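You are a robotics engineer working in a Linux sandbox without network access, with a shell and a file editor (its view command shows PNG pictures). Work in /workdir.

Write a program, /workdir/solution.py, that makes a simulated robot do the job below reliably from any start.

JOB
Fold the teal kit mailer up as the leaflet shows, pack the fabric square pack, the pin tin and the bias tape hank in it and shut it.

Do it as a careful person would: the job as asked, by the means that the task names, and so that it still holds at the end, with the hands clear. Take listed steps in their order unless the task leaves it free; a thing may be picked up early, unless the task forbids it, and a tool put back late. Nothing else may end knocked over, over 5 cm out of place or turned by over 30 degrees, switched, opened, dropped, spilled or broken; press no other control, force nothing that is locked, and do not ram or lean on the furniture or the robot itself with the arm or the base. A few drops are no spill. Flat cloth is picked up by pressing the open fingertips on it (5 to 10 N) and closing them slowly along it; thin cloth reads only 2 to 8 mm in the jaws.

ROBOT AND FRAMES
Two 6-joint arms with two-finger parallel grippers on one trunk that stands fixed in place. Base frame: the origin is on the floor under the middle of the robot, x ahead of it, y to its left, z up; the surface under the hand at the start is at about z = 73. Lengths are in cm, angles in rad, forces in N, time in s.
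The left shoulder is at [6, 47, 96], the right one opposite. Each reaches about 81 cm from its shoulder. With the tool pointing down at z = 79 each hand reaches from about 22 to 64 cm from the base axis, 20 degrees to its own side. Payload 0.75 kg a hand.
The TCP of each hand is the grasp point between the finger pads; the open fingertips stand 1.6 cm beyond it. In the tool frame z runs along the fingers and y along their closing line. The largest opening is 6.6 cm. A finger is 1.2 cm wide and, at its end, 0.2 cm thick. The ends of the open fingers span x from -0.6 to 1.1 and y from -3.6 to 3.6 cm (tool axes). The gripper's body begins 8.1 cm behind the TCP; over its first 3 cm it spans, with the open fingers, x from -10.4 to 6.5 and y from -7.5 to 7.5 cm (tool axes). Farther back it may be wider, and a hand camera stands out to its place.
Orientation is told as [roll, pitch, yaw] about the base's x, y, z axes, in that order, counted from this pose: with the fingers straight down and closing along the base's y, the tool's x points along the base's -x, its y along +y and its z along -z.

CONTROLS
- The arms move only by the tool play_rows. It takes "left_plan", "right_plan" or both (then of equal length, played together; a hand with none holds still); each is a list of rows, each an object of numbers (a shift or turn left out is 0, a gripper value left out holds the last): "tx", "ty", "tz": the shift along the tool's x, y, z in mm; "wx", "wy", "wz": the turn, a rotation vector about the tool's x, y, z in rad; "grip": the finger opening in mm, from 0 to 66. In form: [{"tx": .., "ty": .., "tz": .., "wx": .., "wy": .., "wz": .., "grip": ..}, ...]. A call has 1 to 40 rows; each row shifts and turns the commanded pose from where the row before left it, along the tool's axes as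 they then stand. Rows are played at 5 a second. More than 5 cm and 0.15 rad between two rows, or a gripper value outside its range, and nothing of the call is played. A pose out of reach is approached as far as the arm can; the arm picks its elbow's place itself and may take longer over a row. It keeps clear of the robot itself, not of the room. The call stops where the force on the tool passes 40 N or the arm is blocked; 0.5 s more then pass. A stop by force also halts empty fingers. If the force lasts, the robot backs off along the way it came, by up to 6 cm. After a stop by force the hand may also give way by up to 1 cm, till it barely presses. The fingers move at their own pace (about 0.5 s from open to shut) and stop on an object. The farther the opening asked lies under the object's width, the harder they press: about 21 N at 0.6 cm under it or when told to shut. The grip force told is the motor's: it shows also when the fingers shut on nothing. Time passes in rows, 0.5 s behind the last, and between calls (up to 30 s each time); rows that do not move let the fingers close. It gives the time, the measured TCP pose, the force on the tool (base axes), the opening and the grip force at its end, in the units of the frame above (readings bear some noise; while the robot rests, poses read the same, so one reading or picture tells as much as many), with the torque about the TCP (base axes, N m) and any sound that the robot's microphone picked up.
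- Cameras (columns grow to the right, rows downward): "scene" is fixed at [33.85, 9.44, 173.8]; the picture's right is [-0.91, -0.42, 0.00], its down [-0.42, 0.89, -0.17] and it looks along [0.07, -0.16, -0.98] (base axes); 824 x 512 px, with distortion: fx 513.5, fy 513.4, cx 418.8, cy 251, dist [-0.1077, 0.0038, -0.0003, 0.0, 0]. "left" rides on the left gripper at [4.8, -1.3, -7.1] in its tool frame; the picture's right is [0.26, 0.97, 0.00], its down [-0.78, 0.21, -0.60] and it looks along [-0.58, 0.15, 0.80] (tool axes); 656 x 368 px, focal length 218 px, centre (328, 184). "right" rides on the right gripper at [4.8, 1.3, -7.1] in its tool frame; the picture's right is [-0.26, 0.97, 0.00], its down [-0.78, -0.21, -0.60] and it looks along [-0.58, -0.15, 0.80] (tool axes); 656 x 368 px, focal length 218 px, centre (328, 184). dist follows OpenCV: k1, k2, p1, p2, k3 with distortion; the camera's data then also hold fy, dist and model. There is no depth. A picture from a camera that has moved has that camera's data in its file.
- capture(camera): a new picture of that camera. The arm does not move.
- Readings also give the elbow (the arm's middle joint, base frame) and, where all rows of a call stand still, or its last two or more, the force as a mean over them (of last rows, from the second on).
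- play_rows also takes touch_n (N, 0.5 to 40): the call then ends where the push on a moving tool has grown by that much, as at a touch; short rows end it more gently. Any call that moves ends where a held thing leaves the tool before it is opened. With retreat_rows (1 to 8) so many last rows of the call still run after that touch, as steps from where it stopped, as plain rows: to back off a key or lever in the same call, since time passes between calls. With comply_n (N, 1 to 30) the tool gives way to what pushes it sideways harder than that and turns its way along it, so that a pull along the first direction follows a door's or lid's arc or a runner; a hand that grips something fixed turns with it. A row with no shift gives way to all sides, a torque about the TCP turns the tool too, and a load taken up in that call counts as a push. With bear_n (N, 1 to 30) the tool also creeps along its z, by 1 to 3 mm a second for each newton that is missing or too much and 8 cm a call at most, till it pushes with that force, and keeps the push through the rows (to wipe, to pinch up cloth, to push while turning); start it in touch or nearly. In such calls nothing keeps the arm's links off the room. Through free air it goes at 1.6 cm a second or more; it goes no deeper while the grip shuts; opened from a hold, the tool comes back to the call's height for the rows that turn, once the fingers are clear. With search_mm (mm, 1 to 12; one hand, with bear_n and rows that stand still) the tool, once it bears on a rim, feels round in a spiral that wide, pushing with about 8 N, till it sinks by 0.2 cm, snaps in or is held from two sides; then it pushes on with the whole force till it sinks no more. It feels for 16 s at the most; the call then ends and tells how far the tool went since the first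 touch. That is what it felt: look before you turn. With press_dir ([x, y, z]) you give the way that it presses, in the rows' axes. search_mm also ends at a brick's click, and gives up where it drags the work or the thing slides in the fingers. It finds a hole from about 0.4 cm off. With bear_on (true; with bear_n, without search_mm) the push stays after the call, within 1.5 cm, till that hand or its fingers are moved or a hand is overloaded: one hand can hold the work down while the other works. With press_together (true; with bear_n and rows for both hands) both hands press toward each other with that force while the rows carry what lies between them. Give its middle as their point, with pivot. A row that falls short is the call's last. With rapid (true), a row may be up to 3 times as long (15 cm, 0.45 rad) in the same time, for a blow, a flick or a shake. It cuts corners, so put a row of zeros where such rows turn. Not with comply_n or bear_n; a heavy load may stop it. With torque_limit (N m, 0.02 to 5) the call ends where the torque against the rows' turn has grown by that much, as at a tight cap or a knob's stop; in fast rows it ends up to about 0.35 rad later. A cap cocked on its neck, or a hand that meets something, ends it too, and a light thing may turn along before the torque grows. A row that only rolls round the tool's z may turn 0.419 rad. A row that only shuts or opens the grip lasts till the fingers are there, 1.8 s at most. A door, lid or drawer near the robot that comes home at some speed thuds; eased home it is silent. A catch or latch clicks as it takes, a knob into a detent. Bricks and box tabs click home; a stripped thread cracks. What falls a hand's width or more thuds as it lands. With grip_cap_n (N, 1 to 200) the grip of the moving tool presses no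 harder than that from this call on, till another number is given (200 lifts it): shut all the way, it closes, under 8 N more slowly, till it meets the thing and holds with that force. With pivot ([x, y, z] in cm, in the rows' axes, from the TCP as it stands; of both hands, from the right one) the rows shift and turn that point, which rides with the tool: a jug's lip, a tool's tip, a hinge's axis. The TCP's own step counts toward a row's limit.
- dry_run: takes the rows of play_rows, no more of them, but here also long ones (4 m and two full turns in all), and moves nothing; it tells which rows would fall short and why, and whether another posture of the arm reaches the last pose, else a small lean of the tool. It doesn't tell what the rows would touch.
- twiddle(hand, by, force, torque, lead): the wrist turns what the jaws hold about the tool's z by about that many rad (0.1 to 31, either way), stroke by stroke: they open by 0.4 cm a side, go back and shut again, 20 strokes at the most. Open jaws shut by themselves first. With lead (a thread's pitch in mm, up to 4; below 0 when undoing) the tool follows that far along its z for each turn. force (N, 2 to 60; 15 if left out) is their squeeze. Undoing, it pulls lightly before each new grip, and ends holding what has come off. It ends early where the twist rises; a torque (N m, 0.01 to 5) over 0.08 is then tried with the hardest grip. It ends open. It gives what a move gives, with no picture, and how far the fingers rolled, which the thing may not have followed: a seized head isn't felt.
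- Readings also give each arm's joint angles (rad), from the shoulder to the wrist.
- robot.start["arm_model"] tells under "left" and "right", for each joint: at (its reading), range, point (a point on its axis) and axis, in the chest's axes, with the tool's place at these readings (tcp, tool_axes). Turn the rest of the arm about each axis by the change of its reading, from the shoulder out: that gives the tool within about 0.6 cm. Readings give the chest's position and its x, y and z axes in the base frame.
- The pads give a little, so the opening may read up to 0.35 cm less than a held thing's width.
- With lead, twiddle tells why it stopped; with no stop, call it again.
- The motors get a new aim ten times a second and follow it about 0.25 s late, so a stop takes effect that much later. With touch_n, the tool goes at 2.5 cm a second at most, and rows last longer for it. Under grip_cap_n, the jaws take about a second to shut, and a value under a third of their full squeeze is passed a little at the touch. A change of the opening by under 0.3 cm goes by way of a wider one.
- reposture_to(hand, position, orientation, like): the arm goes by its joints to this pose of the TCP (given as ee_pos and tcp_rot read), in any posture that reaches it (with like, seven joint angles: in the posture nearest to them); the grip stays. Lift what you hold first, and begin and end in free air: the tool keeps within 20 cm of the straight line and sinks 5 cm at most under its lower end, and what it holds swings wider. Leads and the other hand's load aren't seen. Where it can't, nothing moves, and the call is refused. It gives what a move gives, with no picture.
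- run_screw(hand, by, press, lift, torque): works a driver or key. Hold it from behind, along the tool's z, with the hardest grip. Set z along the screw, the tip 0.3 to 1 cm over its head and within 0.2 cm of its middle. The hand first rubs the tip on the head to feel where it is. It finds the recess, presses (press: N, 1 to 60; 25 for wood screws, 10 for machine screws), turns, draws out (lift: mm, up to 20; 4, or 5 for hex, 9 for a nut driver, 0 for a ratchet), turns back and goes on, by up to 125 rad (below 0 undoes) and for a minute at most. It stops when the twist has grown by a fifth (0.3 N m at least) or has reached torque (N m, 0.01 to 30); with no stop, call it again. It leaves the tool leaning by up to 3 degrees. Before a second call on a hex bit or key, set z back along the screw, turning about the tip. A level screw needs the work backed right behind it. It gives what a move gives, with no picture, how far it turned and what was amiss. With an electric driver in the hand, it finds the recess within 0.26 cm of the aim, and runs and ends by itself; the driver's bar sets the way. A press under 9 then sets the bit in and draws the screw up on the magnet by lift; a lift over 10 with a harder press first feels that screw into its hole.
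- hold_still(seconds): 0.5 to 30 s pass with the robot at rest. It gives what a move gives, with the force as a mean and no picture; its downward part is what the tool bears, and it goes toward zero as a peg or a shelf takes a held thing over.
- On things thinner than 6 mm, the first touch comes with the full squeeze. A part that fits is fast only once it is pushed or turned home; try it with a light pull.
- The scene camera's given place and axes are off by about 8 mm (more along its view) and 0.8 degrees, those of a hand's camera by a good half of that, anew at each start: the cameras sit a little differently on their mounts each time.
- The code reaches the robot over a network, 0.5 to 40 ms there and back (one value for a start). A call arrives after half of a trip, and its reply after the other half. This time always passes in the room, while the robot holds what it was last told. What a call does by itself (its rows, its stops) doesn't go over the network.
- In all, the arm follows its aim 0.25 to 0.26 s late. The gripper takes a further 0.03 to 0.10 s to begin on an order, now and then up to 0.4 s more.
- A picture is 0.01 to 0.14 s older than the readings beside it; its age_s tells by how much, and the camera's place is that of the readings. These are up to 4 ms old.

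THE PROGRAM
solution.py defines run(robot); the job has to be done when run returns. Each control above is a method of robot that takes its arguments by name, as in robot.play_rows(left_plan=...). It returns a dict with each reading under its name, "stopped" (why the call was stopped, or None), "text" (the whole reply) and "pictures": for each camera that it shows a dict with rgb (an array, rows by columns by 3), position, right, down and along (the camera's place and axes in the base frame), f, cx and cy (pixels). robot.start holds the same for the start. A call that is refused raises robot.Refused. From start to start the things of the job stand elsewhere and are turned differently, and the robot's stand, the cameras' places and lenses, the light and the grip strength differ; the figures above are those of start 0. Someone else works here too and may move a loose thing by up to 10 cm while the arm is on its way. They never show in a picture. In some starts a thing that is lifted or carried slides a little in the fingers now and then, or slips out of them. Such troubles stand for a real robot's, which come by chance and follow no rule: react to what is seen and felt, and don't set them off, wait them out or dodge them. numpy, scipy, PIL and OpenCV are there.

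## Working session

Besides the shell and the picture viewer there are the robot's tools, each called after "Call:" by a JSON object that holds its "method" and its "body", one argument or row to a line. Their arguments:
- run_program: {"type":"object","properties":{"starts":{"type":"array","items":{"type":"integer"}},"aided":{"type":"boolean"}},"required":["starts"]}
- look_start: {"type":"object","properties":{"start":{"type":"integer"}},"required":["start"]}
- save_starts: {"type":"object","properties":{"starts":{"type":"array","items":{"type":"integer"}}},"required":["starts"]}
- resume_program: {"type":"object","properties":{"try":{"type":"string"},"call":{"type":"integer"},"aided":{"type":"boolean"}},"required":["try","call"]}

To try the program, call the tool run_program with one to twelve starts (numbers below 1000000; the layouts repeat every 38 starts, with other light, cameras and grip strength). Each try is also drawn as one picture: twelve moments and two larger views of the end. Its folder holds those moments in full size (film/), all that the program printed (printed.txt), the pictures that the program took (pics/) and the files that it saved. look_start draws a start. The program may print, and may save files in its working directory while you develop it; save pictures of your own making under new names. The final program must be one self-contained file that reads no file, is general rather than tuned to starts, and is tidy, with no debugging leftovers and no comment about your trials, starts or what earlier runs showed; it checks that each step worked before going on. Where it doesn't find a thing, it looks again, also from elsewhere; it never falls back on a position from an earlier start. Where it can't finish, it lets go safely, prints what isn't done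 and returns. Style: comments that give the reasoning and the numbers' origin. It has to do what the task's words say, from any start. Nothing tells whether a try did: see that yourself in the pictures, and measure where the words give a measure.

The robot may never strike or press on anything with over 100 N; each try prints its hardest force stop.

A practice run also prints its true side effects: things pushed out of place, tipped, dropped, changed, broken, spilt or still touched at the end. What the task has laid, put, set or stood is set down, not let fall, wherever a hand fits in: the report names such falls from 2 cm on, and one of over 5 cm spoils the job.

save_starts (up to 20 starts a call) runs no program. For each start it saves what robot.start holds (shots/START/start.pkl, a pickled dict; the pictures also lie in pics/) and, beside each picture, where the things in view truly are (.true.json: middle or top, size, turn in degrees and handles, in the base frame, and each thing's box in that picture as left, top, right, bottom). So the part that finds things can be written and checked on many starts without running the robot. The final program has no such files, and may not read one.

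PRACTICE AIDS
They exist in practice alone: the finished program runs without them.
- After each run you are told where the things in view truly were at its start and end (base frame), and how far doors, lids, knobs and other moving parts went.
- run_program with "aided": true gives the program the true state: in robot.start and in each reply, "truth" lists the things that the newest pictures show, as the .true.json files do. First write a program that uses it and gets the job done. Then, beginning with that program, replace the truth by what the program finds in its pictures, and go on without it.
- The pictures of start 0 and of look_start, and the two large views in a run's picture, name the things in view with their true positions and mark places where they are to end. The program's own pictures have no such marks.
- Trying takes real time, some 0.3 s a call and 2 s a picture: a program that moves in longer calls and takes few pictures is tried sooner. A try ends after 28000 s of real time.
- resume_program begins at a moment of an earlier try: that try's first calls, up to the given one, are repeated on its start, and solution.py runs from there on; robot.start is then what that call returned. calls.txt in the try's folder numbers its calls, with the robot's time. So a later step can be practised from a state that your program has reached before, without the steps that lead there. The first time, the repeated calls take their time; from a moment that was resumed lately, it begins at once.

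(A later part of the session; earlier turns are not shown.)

```bash
cd /workdir && cat src/e_plan.py src/f_rig.py
```

```text
# ---------------------------------------------------------------- keeping clear

def hand_spheres(side, grip):
    """The hand as spheres in its tool frame: x, y, z, radius, the room that each is to keep, and its finger.
    The sizes are those of the gripper's outline in the pictures."""
    spheres = []
    for sign in (1, -1):
        for depth in (.5, 1.5, 2.6, 4, 5.6, 7.5):
            radius, half_width = .1 + .2 * min(depth, 6.5), .5 + .34 * min(depth, 6.5)
            spheres += [(TIP[0] + k * (half_width - radius), sign * (grip / 2 + radius), TIP[2] - depth,
                         radius, .3, sign) for k in (-1, 0, 1)]
    spheres += [(x, y, -8.9, 1.8, 1.2, 0) for x in (-1.2, 1.6) for y in (-6, -3, 0, 3, 6)]  # the fingers' rail
    spheres += [(4.7, -1.3 * SIDES[side], -8.2, 2, 1, 0),                                     # the camera
                (-8.5, 0, -11.8, 3.3, 1, 0), (-4.5, 0, -12.3, 1.9, 1, 0)]                    # the empty mount
    spheres += [(0, 0, z, 3.4, 1, 0) for z in (-13, -17, -21)]                               # the wrist
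    return np.array(spheres)


def arm_spheres(side, tcp, axes, grip, load=0.):
    """The spheres of the hand, its load and the forearm, in the base frame."""
    elbow, wrist = forward(side, inverse(side, tcp, axes))[2][2:4]
    hand = np.vstack([hand_spheres(side, grip), (*TIP, load, load / 4, 0)])
    hand[:, :3] = tcp + hand[:, :3] @ axes.T
    return np.vstack([hand, [(*(wrist + k * (elbow - wrist)), 3.5, 1, 0) for k in (.2, .4, .6)]])


class Block:
    """An upright box that the hands and the mailer keep clear of. A loose one takes no harm from a slight nudge."""

    def __init__(self, middle, half, yaw=0., loose=False):
        self.middle, self.half, self.axes, self.loose = vec(*middle), vec(*half), turn(Z, yaw), loose

    @classmethod
    def around(cls, points, margin, low, high, loose=False):
        """The smallest block over these points of the table, between two heights above it."""
        middle, size, yaw = cv2.minAreaRect(np.float32(points[:, :2]))
        return cls((*middle, TABLE_Z + (low + high) / 2), (*(vec(*size) / 2 + margin), (high - low) / 2), yaw, loose)

    def distance(self, points):
        beyond = np.abs((points - self.middle) @ self.axes) - self.half
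        return np.linalg.norm(np.maximum(beyond, 0), axis=-1) + np.minimum(beyond.max(-1), 0)


# The board that carries the arms, and 1.3 cm more: the robot guards it by its readings, which are off by about that.
PLATE = Block((0, 0, 81), (19.3, 60, 2.5))
RIM_NORMALS = np.array([np.resize(p.normals, (10, 3)) for p in PANELS])
RIM_OFFSETS = np.array([np.resize((p.corners * p.normals).sum(1), 10) for p in PANELS])


def clearance(blocks, points):
    return np.min([block.distance(points) for block in blocks], 0)


def panel_distances(placed, points):
    """From each panel to each point."""
    flat = (points - placed[1][:, None]) @ placed[0]
    beyond = (RIM_NORMALS @ flat.transpose(0, 2, 1) - RIM_OFFSETS[..., None]).max(1)
    return np.hypot(np.maximum(beyond, 0), flat[..., 2] - CARD / 2) - CARD / 2


class Planner:
    """Turns the hand at each waypoint, and shifts the loose ones, till it is clear of everything and in reach."""

    def __init__(self, arm, blocks, other):
        self.side, self.load, self.blocks, self.other = arm.side, arm.load, blocks, other
        self.frame, self.angles = arm.tracker.frame(), arm.tracker.angles()

    def misfit(self, way, placed, change):
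        """By how much each sphere (cm) and each joint (0.1 rad) lacks room."""
        origin, basis = self.frame
        axes = basis @ spin(change[:3]) @ way.axes
        tcp = origin + basis @ (way.point + 10 * change[3:]) - axes @ way.at
        spheres = arm_spheres(self.side, tcp, axes, way.grip, self.load)
        centres, (radius, room, finger) = spheres[:, :3], spheres[:, 3:].T
        distances = panel_distances(placed, centres)
        working = (finger != 0) & (finger * way.at[1] >= 0)
        distances[np.ix_([INDEX[name] for name in way.touching], working)] = np.inf
        apart = cdist(centres, self.other[:, :3]) - self.other[:, 3] - 1
        nearest = np.min([distances.min(0), apart.min(1), centres[:, 2] - TABLE_Z, clearance(self.blocks, centres)], 0)
        lack = (radius + room - nearest) * (way.loose or np.linalg.norm(centres - tcp - axes @ way.at, axis=1) > 1)
        return np.maximum(np.r_[lack, overreach(self.side, tcp, axes)], 0)

    def refine(self, ways):
        """Damped Gauss-Newton over all waypoints."""
        placed = [place_panels(*self.frame, with_folds(self.angles, way.folds)) for way in ways]
        count = len(ways)
        # Two penalties keep the change small and even: on itself and on its steps from one waypoint to the next.
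        firmness = np.ravel([[30 / way.slack] * 3 + [1 if way.loose else 1e3] * 3 for way in ways])
        steps = np.kron(np.diff(np.eye(count), axis=0), np.diag([3.] * 3 + [1.] * 3))
        prior = np.diag(firmness ** 2) + steps.T @ steps

        def misfits(changes):
            return np.array([self.misfit(*k) for k in zip(ways, placed, changes.reshape(-1, 6))])

        changes, damping = np.zeros(6 * count), 3.
        lack = misfits(changes)
        for _ in range(12):
            normal, gradient = prior.copy(), prior @ changes
            for i in np.flatnonzero(lack.any(1)):
                part = slice(6 * i, 6 * i + (6 if ways[i].loose else 3))
                slopes = np.array([self.misfit(ways[i], placed[i], changes[6 * i:6 * i + 6] + nudge) - lack[i]
                                   for nudge in .003 * np.eye(6)[:part.stop - part.start]]) / .003
                normal[part, part] += slopes @ slopes.T
                gradient[part] += slopes @ lack[i]
            for _ in range(4):
                tried = changes - np.linalg.solve(normal + damping * np.eye(len(normal)), gradient)
                tried_lack = misfits(tried)
                gain = (lack ** 2).sum() + changes @ prior @ changes - (tried_lack ** 2).sum() - tried @ prior @ tried
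                damping *= .5 if gain > 0 else 5
                if gain > 0:
                    changes, lack = tried, tried_lack
                    break
            if gain < .003:
                break
        return [way.but(point=way.point + 10 * change[3:], axes=spin(change[:3]) @ way.axes)
                for way, change in zip(ways, changes.reshape(-1, 6))]


def with_folds(angles, folds):
    angles = angles.copy()
    for name, angle in folds.items():
        angles[INDEX[name]] = angle
    return angles


def outline(angles):
    """Points about 1.6 cm apart along the panels' edges, in the mailer's frame."""
    rotations, shifts = place_panels(np.zeros(3), np.eye(3), angles)
    owner, flat = (column[::4] for column in edge_samples()[:2])
    return np.einsum('nij,nj->ni', rotations[owner], flat) + shifts[owner]


def put(poses, points):
    """Points of the mailer's frame in the base frame, for each of its poses (x, y, yaw)."""
    x, y = rotated(points[:, 0], points[:, 1], np.radians(poses[:, 2:]))
    return np.stack([x + poses[:, :1], y + poses[:, 1:2], np.broadcast_to(TABLE_Z + points[:, 2], x.shape)], -1)


def crowding(poses, points, blocks):
    """The cost of the mailer lacking 1.2 cm of room, twice the error of its sliding, at each pose."""
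    points, cost = put(poses, points), 0
    for block in blocks:
        lack = np.maximum(1.2 - block.distance(points).min(1), 0)
        cost = cost + (np.maximum(lack, 4 * (lack - 1.3)) if block.loose else 3 * lack)
    return cost


def awkwardness(poses, needs, blocks):
    """By how much the hands lack reach or room for their waypoints at each pose of the mailer."""
    lacks, bases = [], Rotation.from_euler('z', poses[:, 2:], degrees=True).as_matrix()
    for side, way in needs:
        spheres = hand_spheres(side, way.grip)
        places = put(poses, np.vstack([way.tcp(), way.tcp() + spheres[:, :3] @ way.axes.T]))
        room = (spheres[:, 3] + spheres[:, 4] - clearance(blocks, places[:, 1:])).max(1)
        reach = overreach(side, places[:, 0], bases @ way.axes).max(1)
        # The planner turns the hand for a fingertip that merely touches a panel, which wins about 2 cm.
        lacks.append(np.maximum(np.maximum(room, reach) + (-2 if way.touching else .2), 0))
    worst = np.max(lacks, 0)
    return worst + worst ** 2 / 2 + np.mean(lacks, 0)


def choose_pose(tracker, needs, carriers, blocks, nearest):
    """The pose at which the hands can best do their waypoints, with a free way to it, and the carrier's number.
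    needs pairs hands with waypoints. Each carrier has such pairs for its hold, and says whether it can turn
    the mailer. The mailer's middle stays beyond x = nearest."""
    now, shape = tracker.pose(), outline(tracker.angles())
    poses = now + np.array(list(product(np.arange(-21, 22, 1.5), np.arange(-36, 37, 1.5), np.arange(-112, 113, 8))))
    poses = poses[np.all((poses > (nearest, -32, -65)) & (poses < (44, 3, 45)), 1) | np.all(poses == now, 1)]
    costs = np.abs(poses - now) @ (.04, .04, .012) + .008 * np.abs(poses[:, 2]) + crowding(poses, shape, blocks)
    hopeful = (costs < costs.min() + 7) | np.all(poses == now, 1)
    poses, costs = poses[hopeful], costs[hopeful] + awkwardness(poses[hopeful], needs, blocks)
    tolls = np.array([.6 * len(holds) + awkwardness(now[None], holds, blocks) + awkwardness(poses, holds, blocks)
                      + (0 if turns else 100) * (poses[:, 2] != now[2]) for holds, turns in carriers])
    costs += tolls.min(0) * np.any(poses != now, 1)
    hopeful = np.argsort(costs)[:400]
    for i in hopeful:
        squeeze = crowding(np.linspace(now, poses[i], 9), shape, blocks)
        costs[i] += max(squeeze[1:].max() - max(squeeze[0], squeeze[-1], .5), 0)
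    best = hopeful[costs[hopeful].argmin()]
    return poses[best], tolls[:, best].argmin()


# ---------------------------------------------------------------- the robot as a whole

BASE = (np.zeros(3), np.eye(3))


class Rig:
    """Both arms, the cameras, and what is known of the room. Waypoints are in the mailer's frame as last seen."""

    def __init__(self, robot):
        self.robot, self.reply, self.tracker = robot, robot.start, Tracker()
        self.arms = {side: Arm(side, robot.start, self.tracker) for side in SIDES}
        self.whites = {name: table_colour(picture['rgb']) for name, picture in robot.start['pictures'].items()}
        self.things = {'plate': PLATE}  # blocks to keep clear of, by name
        self.nearest = None             # how near to the robot the mailer may come without leaving the table
        self.outcomes = []              # the crease angles that the last move may have left, likeliest first
        self.calibrated, self.wary, self.clicks = False, True, 0

    def blocks(self):
        return list(self.things.values())

    def take(self, reply):
        self.reply = reply
        self.clicks += sum(line.count('click') for line in reply['text'].splitlines() if 'heard' in line)
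        for side, arm in self.arms.items():
            arm.read = read_joints(side, reply)
        return reply

    def wait(self, seconds):
        self.take(self.robot.hold_still(seconds=seconds))

    def send(self, steps, options):
        """Play one call. Returns how many rows were done, and whether it was stopped in a harmless way."""
        plans, aims = {}, {}
        for side, todo in steps.items():
            arm = self.arms[side]
            plans[side + '_plan'], aims[side] = [], [arm.aim]
            for step in todo:
                plans[side + '_plan'].append(arm.row(*step))
                aims[side].append(arm.aim)
        reply = self.take(self.robot.play_rows(**plans, **options))
        short = re.search(r'out of reach.*?row (\d+).*?short by ([\d.]+) cm and ([\d.]+) rad', reply['text'])
        if reply['stopped']:
            for arm in self.arms.values():
                arm.aim = arm.read  # the controller starts anew from where the arms are
            # A panel that slides between the fingers is reported as having left the tool.
            if 'left the tool' in reply['stopped'] and not any(arm.load for arm in self.arms.values()):
                return max(1, int(re.search(r'stopped in row (\d+)', reply['text'] + 'stopped in row 1')[1]) - 1), True
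        elif short:  # that row was the call's last, and was played in part
            row = int(short[1])
            for side in steps:
                self.arms[side].aim = np.mean(aims[side][row - (f'{side} hand out of reach' in reply['text']):row + 1], 0)
            if float(short[2]) < 1.5 and float(short[3]) < .13:
                return row, False
        else:
            return 40, False
        for arm in self.arms.values():
            arm.relax()
        raise Setback(reply['stopped'] or 'a pose is out of reach')

    def play(self, paths, step=3., free=False, frame=None, **options):
        """Move the hands along their waypoints together, in rows of about step cm.
        free says that they end in free air, where any miss is an error of the believed aim."""
        frame = frame or self.tracker.frame()
        steps = {side: self.arms[side].expand(ways, frame, step) for side, ways in paths.items()}
        done, count = 0, max(map(len, steps.values()))
        while done < count:
            played, stopped = self.send({side: [todo[min(k, len(todo) - 1)] for k in range(done, min(count, done + 40))]
                                         for side, todo in steps.items()}, options)
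            done += played
            if stopped:  # go on, and let a holding hand press again
                count = max(count, done + 1)
                steps = {**{side: [(*arm.pose(), arm.grip, arm.push)] for side, arm in self.arms.items()}, **steps}
        if free:
            for arm in (self.arms[side] for side in paths):
                arm.aim = arm.aim + (1 if np.linalg.norm(arm.error()) > .6 else .6) * (arm.read - arm.goal)

    def move(self, side, *ways, **options):
        self.play({side: ways}, **options)

    def creep(self, side, ways):
        """Let the arm settle at each waypoint, so that it cuts no corner."""
        for way in ways:
            self.move(side, way, step=1.2)

    def local(self, way):
        """A waypoint of the base frame in the mailer's frame."""
        origin, basis = self.tracker.frame()
        return way.but(point=basis.T @ (way.point - origin), axes=basis.T @ way.axes)

    def where(self, side, at=TIP, meant=True):
        """A tool point and the tool's axes in the mailer's frame, as they are meant to be or as they are."""
        arm, (origin, basis) = self.arms[side], self.tracker.frame()
        tcp, axes = arm.pose(arm.goal if meant else arm.read)
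        return basis.T @ (tcp + axes @ at - origin), basis.T @ axes

    def width(self, side):
        return self.reply[side + '_grip_width']

    def wrist_turn(self, side, way):
        """The tool's axes at each share of the way to a waypoint, and the largest turn of a wrist joint.
        Turning these joints evenly keeps them clear of their limits and of a flip."""
        origin, basis = self.tracker.frame()
        first, last = inverse(side, *self.arms[side].pose()), inverse(side, origin + basis @ way.tcp(), basis @ way.axes)
        return lambda share: basis.T @ forward(side, first + share * (last - first))[1], np.abs(last - first)[3:].max()

    def travel(self, side, way, *after):
        """Go straight to a waypoint through free air."""
        start, (axes, largest) = self.where(side, way.at)[0], self.wrist_turn(side, way)
        self.move(side, *[Way(start + share * (way.point - start), axes(share), way.grip, way.at)
                          for share in np.linspace(0, 1, 2 + int(largest / .45))[1:]], *after, free=True)

    def plan(self, side, ways):
        """These waypoints, made clear of the room, the mailer and the other arm."""
        other = self.arms[OTHER[side]]
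        return Planner(self.arms[side], self.blocks(), arm_spheres(other.side, *other.pose(), other.grip)).refine(ways)

    def reach(self, side, way, *after, via=(), make_room=True):
        """Go to a waypoint through free air: up and back, over the walls, and down along the fingers."""
        if make_room and not self.arms[OTHER[side]].hold:
            self.park(OTHER[side])
        (start, start_axes), (axes, largest) = self.where(side, way.at), self.wrist_turn(side, way)
        legs = np.r_[0, np.linalg.norm(np.diff([start, *via, way.point], axis=0), axis=1).cumsum() + .01]
        length = legs[-1] + 6 * largest
        rise = min(length / 4, 2 if self.arms[side].load else 6)  # what may slip out is kept low
        corners = [start, start + rise * unit(Z - start_axes[:, 2]), *via, way.point + rise * unit(Z - way.axes[:, 2]), way.point]
        marks = np.r_[0, .2 + .6 * legs / legs[-1], 1]
        ways = [Way([np.interp(share, marks, k) for k in zip(*corners)], axes(np.clip((share - .12) / .76, 0, 1)),
                    self.arms[side].grip if share < .3 else way.grip, way.at, loose=True)
                for share in np.linspace(0, 1, 4 + int(length / 3))[1:-1]]
        first = ways[0].but(point=start, axes=start_axes, loose=False, slack=.1)
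        self.move(side, *self.plan(side, [first, *ways, way.but(slack=.1)])[1:], *after, free=True)

    def park(self, side):
        """Out of the other arm's way and of the scene camera's view of the table."""
        arm, place = self.arms[side], vec(28, 43 * SIDES[side], 96)
        if arm.read[4] < 0:  # the wrist has flipped, and only a move by the joints turns it back
            self.move(side, Way(self.where(side)[0] + 10 * Z), free=True)
            self.take(self.robot.reposture_to(hand=side, position=place.tolist(), orientation=[0, 0, 0],
                                              like=self.robot.start[side + '_joint angles']))
            arm.relax()
            arm.aim = inverse(side, place, attitude())
        elif np.linalg.norm(arm.pose()[0] - place) > 4:
            self.reach(side, self.local(Way(place, attitude(), OPEN)), make_room=False)

    def view(self, camera):
        loaded = camera in SIDES and self.arms[camera].push.any()
        return View(camera, {**self.reply, **self.robot.capture(camera=camera)}, self.whites[camera], loaded)

    def fit(self, views, slip):
        """Fit the tracker to the pictures, starting from each outcome in turn, and keep the fit that explains most.
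        Returns whether the mailer is where that fit has it."""
        fits = []
        for rank, outcome in enumerate(self.outcomes or [{}]):
            tracker, score = copy.deepcopy(self.tracker), 0 if rank else 25
            tracker.expect(outcome, 5)
            for number, view in enumerate(views):
                tracker.loosen(.08 if number else slip)
                score += tracker.update(view)
            card, table = np.transpose([tracker.agreement(view) for view in views])
            score += 300 * (card - table).sum() + 4 * sum(map(tracker.cut_lines, views))
            fits.append((score, tracker, card, table))
        _, tracker, card, table = max(fits, key=lambda fit: fit[0])
        trusted = [view.name == 'scene' or self.wary and not self.arms[view.name].load for view in views]
        if np.any((table > .2 * card + .02) & trusted):
            return False
        self.tracker.state, self.tracker.cov, self.outcomes = tracker.state, tracker.cov, []
        return True

    def look(self, *cameras, slip=.3):
        if not self.fit([self.view(camera) for camera in cameras], slip):
            raise Setback('the mailer has moved')

    def lookouts(self):
        """Pictures of the table: the scene camera's, and then, as long as more are asked for, the hands'."""
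        for side in SIDES:
            self.park(side)
        yield self.view('scene')
        for side, (x, y) in product(SIDES, ((32, 20), (38, 3))):
            self.reach(side, self.local(Way((x, y * SIDES[side], 100), attitude(), OPEN)))
            yield self.view(side)
```

```bash
cd /workdir && cat src/g_hands.py src/h_fold.py
```

```text
# ---------------------------------------------------------------- holding and sliding the mailer

WIDE = 6.2  # an opening that leaves the fingers room to give either way


def finger(sign, grip):
    """The end of one finger's pad; with sign 0, the middle between both."""
    return TIP + Y * sign * grip / 2


def tip_drop(axes):
    """How far the lowest corner of a fingertip, 1.2 by 0.2 cm, lies under its middle."""
    return .55 * abs(axes[2, 0]) + .2 * abs(axes[2, 1])


def between(first, last, step):
    return np.linspace(first, last, 2 + int(abs(last - first) / step))


def spot(rig, name, flat, folds):
    """A point of a panel and the panel's axes in the mailer's frame, with some creases changed."""
    rotations, shifts = place_panels(np.zeros(3), np.eye(3), with_folds(rig.tracker.angles(), folds))
    return rotations[INDEX[name]] @ vec(*flat) + shifts[INDEX[name]], rotations[INDEX[name]]


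def drawn_back(way, distance):
    return way.but(point=way.point - distance * way.axes[:, 2], push=(0, 0, 0))


def shifted(way, u, v, z):
    return way.but(point=way.point + vec(u, v, z))


def check_pinch(rig, side, name):
    """Card between the pads reads 0.18 cm or more, empty jaws 0.01."""
    if not .08 < rig.width(side) < 1.2:
        raise Setback(f'the {side} hand has no hold of the {name}')


def on_wing(rig, side, back, wing, slant, grip=SHUT, out=3.3, below=0., lid=0.):
    """The hand along a wing, with the end of its rear finger so far out from the crease and below the card's middle."""
    s = SIDES[side]
    point, axes = spot(rig, f'{side} wing', (16.8 + out / 2, s * (8.2 + out), CARD / 2 - below),
                       {'back': back, 'lid': lid, f'{side} wing': wing})
    return Way(point, axes @ turn(Z, -s * slant) @ attitude(180, 0, 90 * s), grip, finger(-s, grip))


def on_lid(rig, side, back=88, lid=0, press=8):
    """Wing and lid pinched together from the side. This steers the back wall and presses the mailer down."""
    return on_wing(rig, side, back, 0, 22, out=-1, lid=lid).but(push=-press * Z)


def hold_way(rig, side, kind):
    """The blank weighs less than its creases resist, so one hand holds it down while the other folds.
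    Two fingertips press on the base, on a side flap or on a finished side wall's rim, or the jaws pinch the
    front wall or the lid. The hand leans away from the middle, which leaves that free for the other."""
    if kind == 'lid':
        return on_lid(rig, side)
    s = SIDES[side]
    (u, v, z), (yaw, lean), grip, press = {'base': ((0, 3, CARD), (0, 0), WIDE, 10),
                                           'flap': ((0, 15.3, CARD), (90, 31), WIDE, 18),
                                           'rim': ((-2.3, 8.75, 6.75), (90, 50), 4.6, 14),
                                           'wall': ((-5.65, 3, 3.3), (-90, 30), SHUT, 8),
                                           'handle': ((-5.65, 3, 3.5), (-90, 8), SHUT, 4)}[kind]
    axes = attitude(s * yaw, 0, s * lean)
    return Way((u, s * v, z + tip_drop(axes)), axes, grip, push=-press * Z)


def press_on(rig, side, way):
    """Look from 3 cm over a waypoint, correct the aim just short of it, and bear on it."""
    rig.reach(side, drawn_back(way, 5), drawn_back(way, 3))
    rig.look(side)
    rig.move(side, drawn_back(way, 1), free=True)
    rig.move(side, drawn_back(way, 0), way, step=.5)


def pinch_wall(rig, side, way):
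    fork = way.but(grip=4., push=(0, 0, 0))
    rig.reach(side, drawn_back(fork, 5.5))
    rig.look(side)
    fork = shifted(fork, -2.5 * cosd(rig.tracker.angle('front')), 0, 0)
    rig.move(side, drawn_back(fork, 4), fork, *[way.but(grip=grip, push=(0, 0, 0)) for grip in (2.5, 1.2, SHUT, SHUT)],
             way, step=1.2)
    check_pinch(rig, side, 'front wall')
    rig.tracker.expect({'front': 89}, 2)


def pinch_lid(rig, side):
    way, angle = partial(on_wing, rig, side, wing=0, slant=22), rig.tracker.angle
    below = 2.5 - 2.5 * sind(angle(f'{side} wing'))
    rig.reach(side, way(angle('back'), grip=5, out=8, below=below))
    rig.look(side)
    start = angle('back')
    rig.move(side, *(way(start, grip=grip, out=out, below=below * grip / 5) for grip, out in ((5, 7), (5, -1), (2.5, -1))),
             *(way(back, out=-1) for back in (start, start, *between(start, 88, 6))), on_lid(rig, side), step=1.2)
    check_pinch(rig, side, 'lid')
    rig.tracker.expect({'back': 87, 'lid': 0, f'{side} wing': 0}, 3)


def hold(rig, kinds):
    """Make these, by hand, the only holds on the mailer."""
    for side, arm in rig.arms.items():
        if arm.hold not in (None, kinds.get(side)):
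            let_go(rig, side)
    for side, kind in kinds.items():
        if rig.arms[side].hold:
            continue
        if kind == 'lid':
            pinch_lid(rig, side)
        else:
            (pinch_wall if kind in ('wall', 'handle') else press_on)(rig, side, hold_way(rig, side, kind))
        rig.arms[side].hold = kind


def release(rig):
    hold(rig, {})


def let_go(rig, side, distance=6.):
    """Stop pressing, open, and draw back along the fingers."""
    arm, (point, axes) = rig.arms[side], rig.where(side)
    rig.tracker.expect({'wall': {'front': 85}, 'handle': {'front': 85}, 'lid': {'back': 88, 'lid': -1}}.get(arm.hold, {}), 3)
    opening, arm.hold = [Way(point, grip=4.)] * 3 * (arm.grip < 4), None
    rig.move(side, Way(point), *opening, Way(point - distance * axes[:, 2]), step=1.2, free=True)


def carry(rig, pose, press):
    """Slide the mailer toward a pose by the hands that hold it. It may slip, so look afterwards."""
    start, paths = rig.tracker.pose(), {}
    for side in (side for side, arm in rig.arms.items() if arm.hold):
        point, axes = rig.where(side)
        ways = [Way(vec(x, y, TABLE_Z) + turn(Z, yaw) @ point, turn(Z, yaw) @ axes, push=-press * Z)
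                for x, y, yaw in np.linspace(start, pose, 7)]
        # The table drags with 0.6 of the press, which would hold the soft arm back and wedge it down.
        paths[side] = [ways[0], *(way.but(push=way.push + .6 * press * unit(way.point - last.point))
                                  for last, way in zip(ways, ways[1:])), ways[-1]]
    rig.play(paths, step=1, frame=BASE)
    rig.tracker.state[Tracker.PLACE] = start + .9 * (pose - start)
    rig.tracker.loosen(np.abs(pose - start) @ (.1, .1, .04))
    rig.look('scene', *paths)


def arrange(rig, needs, blocks=()):
    """Slide the mailer, if need be, to where the hands can do these waypoints. No one pose suits all steps:
    the left arm reaches only the near left of the table, and the robot's plate overhangs the near edge.
    The pads grip card better than the table does, so till the walls stand, pressing fingertips take it along.
    Those of one hand stand too close together to turn it."""
    angle = rig.tracker.angle
    standing = angle('front') > 70
    options = ([{'right': 'wall' if angle('left inner') < 90 else 'handle'}] if standing else
               [{'right': 'base'} if angle('back') < 60 else {'left': 'flap'}, {'left': 'flap', 'right': 'flap'}])
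    carriers = [([(side, hold_way(rig, side, kind)) for side, kind in kinds.items()], standing or len(kinds) > 1)
                for kinds in options]
    for _ in range(3):
        pose, number = choose_pose(rig.tracker, needs, carriers, rig.blocks() + list(blocks), rig.nearest)
        shift = pose - rig.tracker.pose()
        if not shift.any():
            return
        hold(rig, options[number])
        pose[2] = pose[2] if shift[2] else rig.tracker.pose()[2]
        carry(rig, pose, 4 if standing else 7)
        rig.play({side: [Way(rig.where(side)[0], push=way.push)] for side, way in carriers[number][0]})
# ---------------------------------------------------------------- folding the flat panels

def rest_after(peak):
    """Where a crease comes to rest after being bent to this angle, as measured on ears and walls."""
    return max(0., .6 * (peak - 16.5))


def foresee(rig, *outcomes):
    """Tell the next look what a move may lead to. It may also have changed nothing."""
    rig.outcomes = [*outcomes, {name: rig.tracker.angle(name) for name in outcomes[0]}]


def graze(rig, way, name, flat, gap=0.):
    """The waypoint whose working finger, with its tip over this point of a panel, lies against its outer face."""
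    point, axes = spot(rig, name, (*flat, 0), way.folds)
    depth = np.arange(0, 6.6, .1)[:, None]
    edges = np.vstack([np.hstack([k * (.55 + .34 * depth), sign * (.2 + .4 * depth), -depth])
                       for k in (1, -1) for sign in ((np.sign(way.at[1]), 0) if way.at[1] else (1, -1))])
    edges = edges @ way.axes.T @ axes
    over = ((edges + (*flat, 0)) @ RIM_NORMALS[INDEX[name]].T - RIM_OFFSETS[INDEX[name]]).max(1) < 0
    aside = unit(axes[:, 2] - (axes[:, 2] @ way.axes[:, 2]) * way.axes[:, 2])
    return way.but(point=point - edges[over | (np.tile(depth[:, 0], 4) == 0), 2].max() * axes[:, 2] - gap * aside)


def bend(rig, side, make_ways, seconds, outcome):
    """Take a panel out to its peak and back. Card creeps: a crease that is held there a while springs back less."""
    rig.reach(side, make_ways()[0][0])
    rig.look(side)
    out, back = make_ways()
    foresee(rig, outcome)
    rig.move(side, *out, step=1.2)
    rig.wait(seconds)
    rig.move(side, *back, step=1.2, free=True)
    rig.look('scene', side)


# For each panel that is lifted off the table: where along its crease, the hand's attitude (yaw, du), how wide
# the panel is there, and the hand's tilt. Beyond that tilt the finger's back would meet the table.
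LIFTS = {'left inner': (0, (0, -8), 5.97, 52), 'right inner': (0, (0, 0), 5.97, 52),
         'right wing': (18.3, (0, -5), 5.37, 45), 'front': (-4, (90, 0), 6.2, 52)}


def lift(rig, name):
    """Raise a panel that lies flat or nearly so. One fingertip presses just behind the crease, the other finger
    closes on the panel's cut edge, and the hand tilts about the crease. Friction takes the edge along."""
    (along, pose, width, tilt), side = LIFTS[name], 'right'
    panel, start, upright = PANELS[INDEX[name]], rig.tracker.angle(name), attitude(*pose)
    ajar = start > 10
    span = min(OPEN, width * cosd(start) + .4 + .1 * ajar)
    # On a flat panel the outer tip must reach down to the table; an edge that is ajar stands higher on its pad.
    level = 0. if ajar else -np.degrees(CARD / span)
    point = panel.hinge + along * np.abs(panel.axis) - .7 * panel.outward + (CARD / 2 + tip_drop(upright)) * Z
    inner = -np.sign(upright[:, 1] @ panel.outward)
    down = Way(point, turn(panel.axis, level) @ upright, span, finger(inner, span), -14 * Z)
    # The jaws are hardly wider than the panel. So the outer tip lands 0.8 cm beyond the edge while the inner
    # one hovers, and sweeps inward till it has pushed the blank 0.3 cm along.
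    sweep = Way(point + (.35 + .2 * ajar) * Z, turn(panel.axis, 2.3 * level) @ upright, span, down.at, -3 * (not ajar) * Z)
    land = shifted(sweep, *1.1 * panel.outward)
    arrange(rig, [(side, down.but(axes=turn(panel.axis, angle) @ upright)) for angle in between(level, tilt, 9)])
    release(rig)
    rig.reach(side, drawn_back(land, 1.5 + width * sind(start)))
    rig.look(side)
    rig.move(side, drawn_back(land, .6), free=True)
    rig.move(side, land, *[sweep.but(push=sweep.push + sweep.push[2] * panel.outward)] * 2,
             drawn_back(down, 0), down, step=.3)
    rig.move(side, *[down.but(grip=SHUT)] * 5, grip_cap_n=9 + 3 * ajar)
    at = finger(inner, rig.width(side))
    pivot, back = rig.where(side, at)[0], rest_after(start + tilt) - start + 5
    if rig.width(side) > span - 1:  # narrower, the finger has missed the edge
        foresee(rig, {name: start + 16})
        rig.move(side, *[Way(pivot, turn(panel.axis, angle) @ upright, SHUT, at, down.push)
                         for angle in (*between(level, tilt, 5), *between(tilt, back, 10))], grip_cap_n=9 + 3 * ajar)
    end = Way(pivot, rig.where(side)[1], OPEN, finger(inner, OPEN))
    rig.move(side, drawn_back(end, .3), drawn_back(end, .3), drawn_back(end, 5), grip_cap_n=200, free=True)
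    rig.look('scene', side)


def swing_lid(rig, peak, seconds):
    """The back wall has no free edge, so the right hand pinches the raised wing and takes wall and lid up as one."""
    side, angle = 'right', rig.tracker.angle
    flat = angle('back') < 15
    way = partial(on_wing, rig, side, slant=10 if flat else 30)

    def carried(back):  # level with the table the hand must lean down to the wing, and past upright up to it
        return way(back, np.interp(back, (0, 70, 135), (42, 15, -5)))

    # From the table, the lower fingertip slides in under the wing, which ends at v = -13.
    scoop = [way(0, 44, grip=OPEN).but(point=(18.5, v, z)) for v, z in ((-15.5, 4), (-13.8, .35), (-11.8, .35))]
    ways = (scoop if flat else []) + [carried(back) for back in between(angle('back') + 5, peak, 30)]
    arrange(rig, [('left', hold_way(rig, 'left', 'flap')), *((side, need) for need in ways)])
    hold(rig, {'left': 'flap'})
    rig.reach(side, scoop[0] if flat else way(angle('back'), angle('right wing'), grip=4, out=8, below=2))
    rig.look(side)
    start, wing, rest = angle('back'), 44 if flat else angle('right wing'), rest_after(peak) + 5
    if flat:
        rig.move(side, *scoop, *(way(1, wing, grip=grip, below=grip / 4) for grip in (5, 3.5, 2, 1)), step=1)
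    else:
        rig.move(side, *(way(start, wing, grip=grip, out=out, below=grip / 2)
                         for grip, out in ((4, 7), (4, 3.3), (2, 3.3))), step=1.2)
    rig.move(side, *[way(start + 1, wing)] * 3)
    check_pinch(rig, side, 'wing')
    rig.tracker.expect({'right wing': 22 if flat else 10}, 7)
    rig.tracker.expect({'lid': angle('lid')}, 2)
    foresee(rig, {'back': rest})
    rig.move(side, *map(carried, between(start + 5, peak, 7)), step=1.5)
    rig.wait(seconds)
    rig.move(side, *map(carried, between(peak, rest, 10)), step=2)
    let_go(rig, side, 5)
    rig.look('scene', side)


def push_ways(rig, side, name, table, grip, sign, planned=True):
    """A fingertip goes behind a panel, takes it round to a peak angle and lets it come back: two lists of waypoints.
    Each row of the table gives an angle, the point of the panel, and the hand's attitude."""
    start, peak = rig.tracker.angle(name), table[-1, 0]
    rest = max(start, rest_after(peak))
    out = [(start, 1.), *((angle, 0.) for angle in between(start, peak, 12))]
    steps = [*out, *((angle, 0.) for angle in between(peak, rest, 20)[1:]), (rest, 1.)]
    rows = [[np.interp(angle, table[:, 0], column) for column in table.T[1:]] for angle, _ in steps]

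    def grazing(ways):
        return [graze(rig, way, name, row[:2], gap) for way, row, (_, gap) in zip(ways, rows, steps)]

    ways = grazing([Way((0, 0, 0), attitude(*row[2:]), grip, finger(sign, grip), folds={name: angle}, touching=(name,))
                    for (angle, _), row in zip(steps, rows)])
    ways = grazing(rig.plan(side, ways)) if planned else ways
    return [drawn_back(ways[0], 4), *ways[:len(out)]], [*ways[len(out):], drawn_back(ways[-1], 5)]


def push_round(rig, side, name, kind, table, seconds, grip=SHUT, sign=0):
    """Overbend a panel with a fingertip while the other hand has this kind of hold."""
    ways, other = partial(push_ways, rig, side, name, np.array(table, float), grip, sign), OTHER[side]
    out = ways(planned=False)[0]
    arrange(rig, [(other, hold_way(rig, other, kind)), *((side, out[k]) for k in (0, 1, len(out) // 2, -1))])
    hold(rig, {other: kind})
    bend(rig, side, ways, seconds, {name: rest_after(table[-1][0]) + 5})


def stand_front_wall(rig):
    """Only 20 s at 154 degrees, nearly flat on the base, leave the wall upright enough for its ears to be trapped."""
    push_round(rig, 'right', 'front', 'flap', [(35, -10.9, -2.5, 90, 0, -10), (90, -10.3, -2.5, 90, -5, -10),
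                                               (154, -10.3, -2.5, 90, -18, -10)], 20, grip=3.6, sign=1)
    rig.tracker.expect({'left front ear': -10, 'right front ear': -10}, 3)  # the side flaps have bent them back


def fold_ear(rig, side, wall):
    """The hand leans outward and turns with the ear, which keeps its rail clear of the lid."""
    s = SIDES[side]
    table = {'front': [(0, -9, 13, -90, -8, 35), (70, -9, 13, -70, -5, 35), (150, -9, 13, -35, 8, 35)],
             'back': [(0, 6.7, 13.1, -90, 27, 35), (50, 6.7, 13.1, -70, 18, 35), (80, 7.5, 13.1, -55, 0, 38),
                      (135, 7.7, 13.1, -55, -22, 35)]}[wall]
    push_round(rig, side, f'{side} {wall} ear', 'wall', np.multiply(table, (1, 1, s, s, 1, s)), 8)


# ---------------------------------------------------------------- the rolled side walls

class Roll:
    """A side flap is a chain of three panels: outer wall, top strip and inner wall. It is rolled over the ears
    till the inner wall's tabs click into the base. Angles come in that order."""
    RAISED, CREASED, CURLED, LATCHED = (47, 0, 15), (52, 57, 17), (55, 58, 55), (90, 80, 100)

    def __init__(self, rig, side):
        self.rig, self.side, self.other, self.s = rig, side, OTHER[side], SIDES[side]
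        self.names = tuple(f'{side} {part}' for part in ('outer', 'top', 'inner'))

    def angles(self):
        return [self.rig.tracker.angle(name) for name in self.names]

    def folds(self, angles):
        return dict(zip(self.names, angles))

    def axes(self, lean, slant=-7):
        """Leaning outward. Near upright the hand slants forward, to keep its camera mount in front of the lid."""
        return turn(X, -self.s * lean) @ turn(Y, np.interp(lean, (-3, 16, 30, 50), (-21, -7, -7, slant))) @ attitude()

    def way(self, angles, distance, lean, grip, sign=0, height=0., slant=-7):
        """A fingertip at this distance down the inner wall and this height off its middle plane."""
        point = spot(self.rig, self.names[2], (-.4, self.s * (16.4 + distance), CARD / 2 + height), self.folds(angles))[0]
        return Way(point, self.axes(lean, slant), grip, finger(sign, grip))

    def pressing(self, angles, distance, lean, press=0., gap=0.):
        """The back of the shut fingers on the inner wall's back."""
        way = self.way(angles, distance, lean, SHUT).but(folds=self.folds(angles), push=press * vec(0, -.5 * self.s, -1))
        return graze(self.rig, way, self.names[2], (-.4, self.s * (16.4 + distance)), gap)

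    def fork(self, angles, distance, lean, along, room):
        """One fingertip on the inner wall's back, the other finger this far behind the outer wall."""
        way = self.way(angles, distance, lean, WIDE, -self.s).but(folds=self.folds(angles))
        way = graze(self.rig, way, self.names[2], (along, self.s * (16.4 + distance)))
        corners = [spot(self.rig, name, (0, self.s * v, CARD / 2), way.folds)[0]
                   for name, v in zip(self.names, (9.3, 15.65, 16.4))]
        profile = (np.vstack([np.linspace(*corners[:2], 60), corners[2]]) - way.point) * [0, 1, 1]
        widths = self.s * profile[profile @ way.axes[:, 2] < 0] @ way.axes[:, 1]
        grip = min(widths.max(initial=0) + CARD / 2 + room, OPEN)
        return way.but(grip=grip, at=finger(-self.s, grip))

    def squeezed(self, lean):
        """Both walls between the fingers, the inner fingertip low."""
        return Way((-.9, self.s * (8.35 + (1.05 - 5.1 * sind(lean)) / 2), 1.4), self.axes(lean), SHUT)

    def raise_ways(self):
        outer, top, inner = self.angles()
        start, rest = max(38, outer + top + inner), rest_after(88) + 5

        def pinched(angle, grip=SHUT, distance=3.6):
            total = max(start, np.interp(angle, (0, 50, 88), (38, 68, 78)))
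            return self.way((angle, 0, total - angle), distance, 90 - total, grip, slant=4)

        fork = self.way((outer, top, inner), 4, 90 - start, 3.4, self.s, -1.2, slant=4)
        return ([drawn_back(fork, 4), fork, *(pinched(outer + 3, grip) for grip in (2, 1, SHUT, SHUT)),
                 *map(pinched, between(outer + 8, 88, 10))],
                [*map(pinched, between(88, rest, 15)), *[pinched(rest, 3.)] * 2, pinched(rest, 3., 8.5)])

    def crease_ways(self):
        now = self.angles()
        return [self.pressing(*row) for row in (
            (now, 1.7, 52, 0, 2), (now, 1.7, 52, 0, .3), ((68, 0, 27), 1.6, 56), ((87, 3, 40), 1.5, 60, 1),
            ((90, 15, 60), 1.5, 62, 2), ((90, 25, 72), 1.5, 62, 5), ((90, 55, 45), 1.5, 62, 10), ((90, 88, 12), 1.5, 62, 14))]

    def close_ways(self):
        outer = min(self.angles()[0] + 6, 70)
        return [self.fork(*row) for row in (
            ((outer, 60, 100 - outer), 4, 50, -2.6, .7), ((72, 60, 42), 3.7, 40, -2.6, 0), ((90, 60, 42), 3.2, 27, -2.6, .1),
            ((90, 72, 55), 3, 16, -2.6, .1), ((90, 80, 72), 3.3, 6, -2.4, .1), ((90, 84, 76), 4.4, -2, -1.6, .1),
            ((90, 85, 80), 5.2, -5, -.9, .1))]

    def raise_flap(self):
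        """Pinch the inner wall and carry the outer wall up by it."""
        rig, out = self.rig, self.raise_ways()[0]
        arrange(rig, [(self.other, hold_way(rig, self.other, 'wall')), *((self.side, way) for way in out[:2] + out[6:])])
        hold(rig, {self.other: 'wall'})
        bend(rig, self.side, self.raise_ways, 8, self.folds(self.RAISED))

    def hold_lid(self):
        """With the back wall held upright, its ear stays low enough for the flap to roll over it."""
        ways = (self.pressing((90, 88, 12), 1.5, 62), self.fork((90, 60, 42), 3.2, 27, -2.6, .1), self.squeezed(-8))
        arrange(self.rig, [(self.other, on_lid(self.rig, self.other, 93, -14)), *((self.side, way) for way in ways)])
        hold(self.rig, {self.other: 'lid'})

    def crease(self):
        """The strip's crease is still stiff. The fingers' backs lay the inner wall level and drag the strip over."""
        rig, side = self.rig, self.side
        self.hold_lid()
        rig.reach(side, self.crease_ways()[0])
        rig.look(side)
        ways = self.crease_ways()
        foresee(rig, self.folds(self.CREASED))
        rig.creep(side, ways[:-3])
        rig.move(self.other, on_lid(rig, self.other, 92, 0, 10))
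        rig.creep(side, ways[-3:])
        rig.wait(8)
        rig.move(side, *(self.pressing(*row) for row in (
            ((88, 55, 40), 1.5, 62), ((70, 52, 35), 1.5, 56), ((50, 50, 30), 1.5, 52, 0, 2))), step=1.2, free=True)
        rig.look(side)

    def close(self):
        """Fork the flap, stand the outer wall up and draw the inner wall down inside; then squeeze and press
        till the tabs click. The other hand bends the lid back, out of the way of this hand's camera mount."""
        rig, side = self.rig, self.side
        if rig.arms[self.other].hold != 'lid':
            self.hold_lid()
        rig.move(self.other, on_lid(rig, self.other, 93, -14, 14), step=1)
        rig.tracker.expect({'back': 90, 'lid': -11}, 4)
        rig.reach(side, drawn_back(self.close_ways()[0], 4.5))
        rig.look(side)
        ways, clicks = self.close_ways(), rig.clicks
        foresee(rig, self.folds(self.CURLED), self.folds(self.LATCHED))
        rig.creep(side, ways[:5])
        rig.move(self.other, on_lid(rig, self.other, 100, -17, 10), step=.3)
        rig.creep(side, ways[5:])
        rig.move(side, *[self.squeezed(-5)] * 4)
        miss = (rig.where(side, meant=False)[0] - self.squeezed(-5).point) * Y
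        for lean in (-5, -8, -11, -14):  # leaning inward draws the inner wall's foot out toward its slots
            way = shifted(self.squeezed(lean), *miss)
            rig.move(side, way.but(push=-14 * Z))
            if rig.clicks > clicks:
                rig.outcomes = rig.outcomes[1::-1]
                break
        rig.move(side, shifted(way, 0, 0, .4), *[shifted(way.but(grip=4, axes=self.axes(-4)), 0, 0, .6)] * 3,
                 Way(way.point + vec(-1, .5 * self.s, 7)), step=1, free=True)
        release(rig)
        rig.look('scene', side)
        if self.angles()[2] > 90 and self.angles()[0] > 84:
            rig.tracker.lock({**self.folds(self.LATCHED), f'{side} front ear': 90, f'{side} back ear': 90})
```

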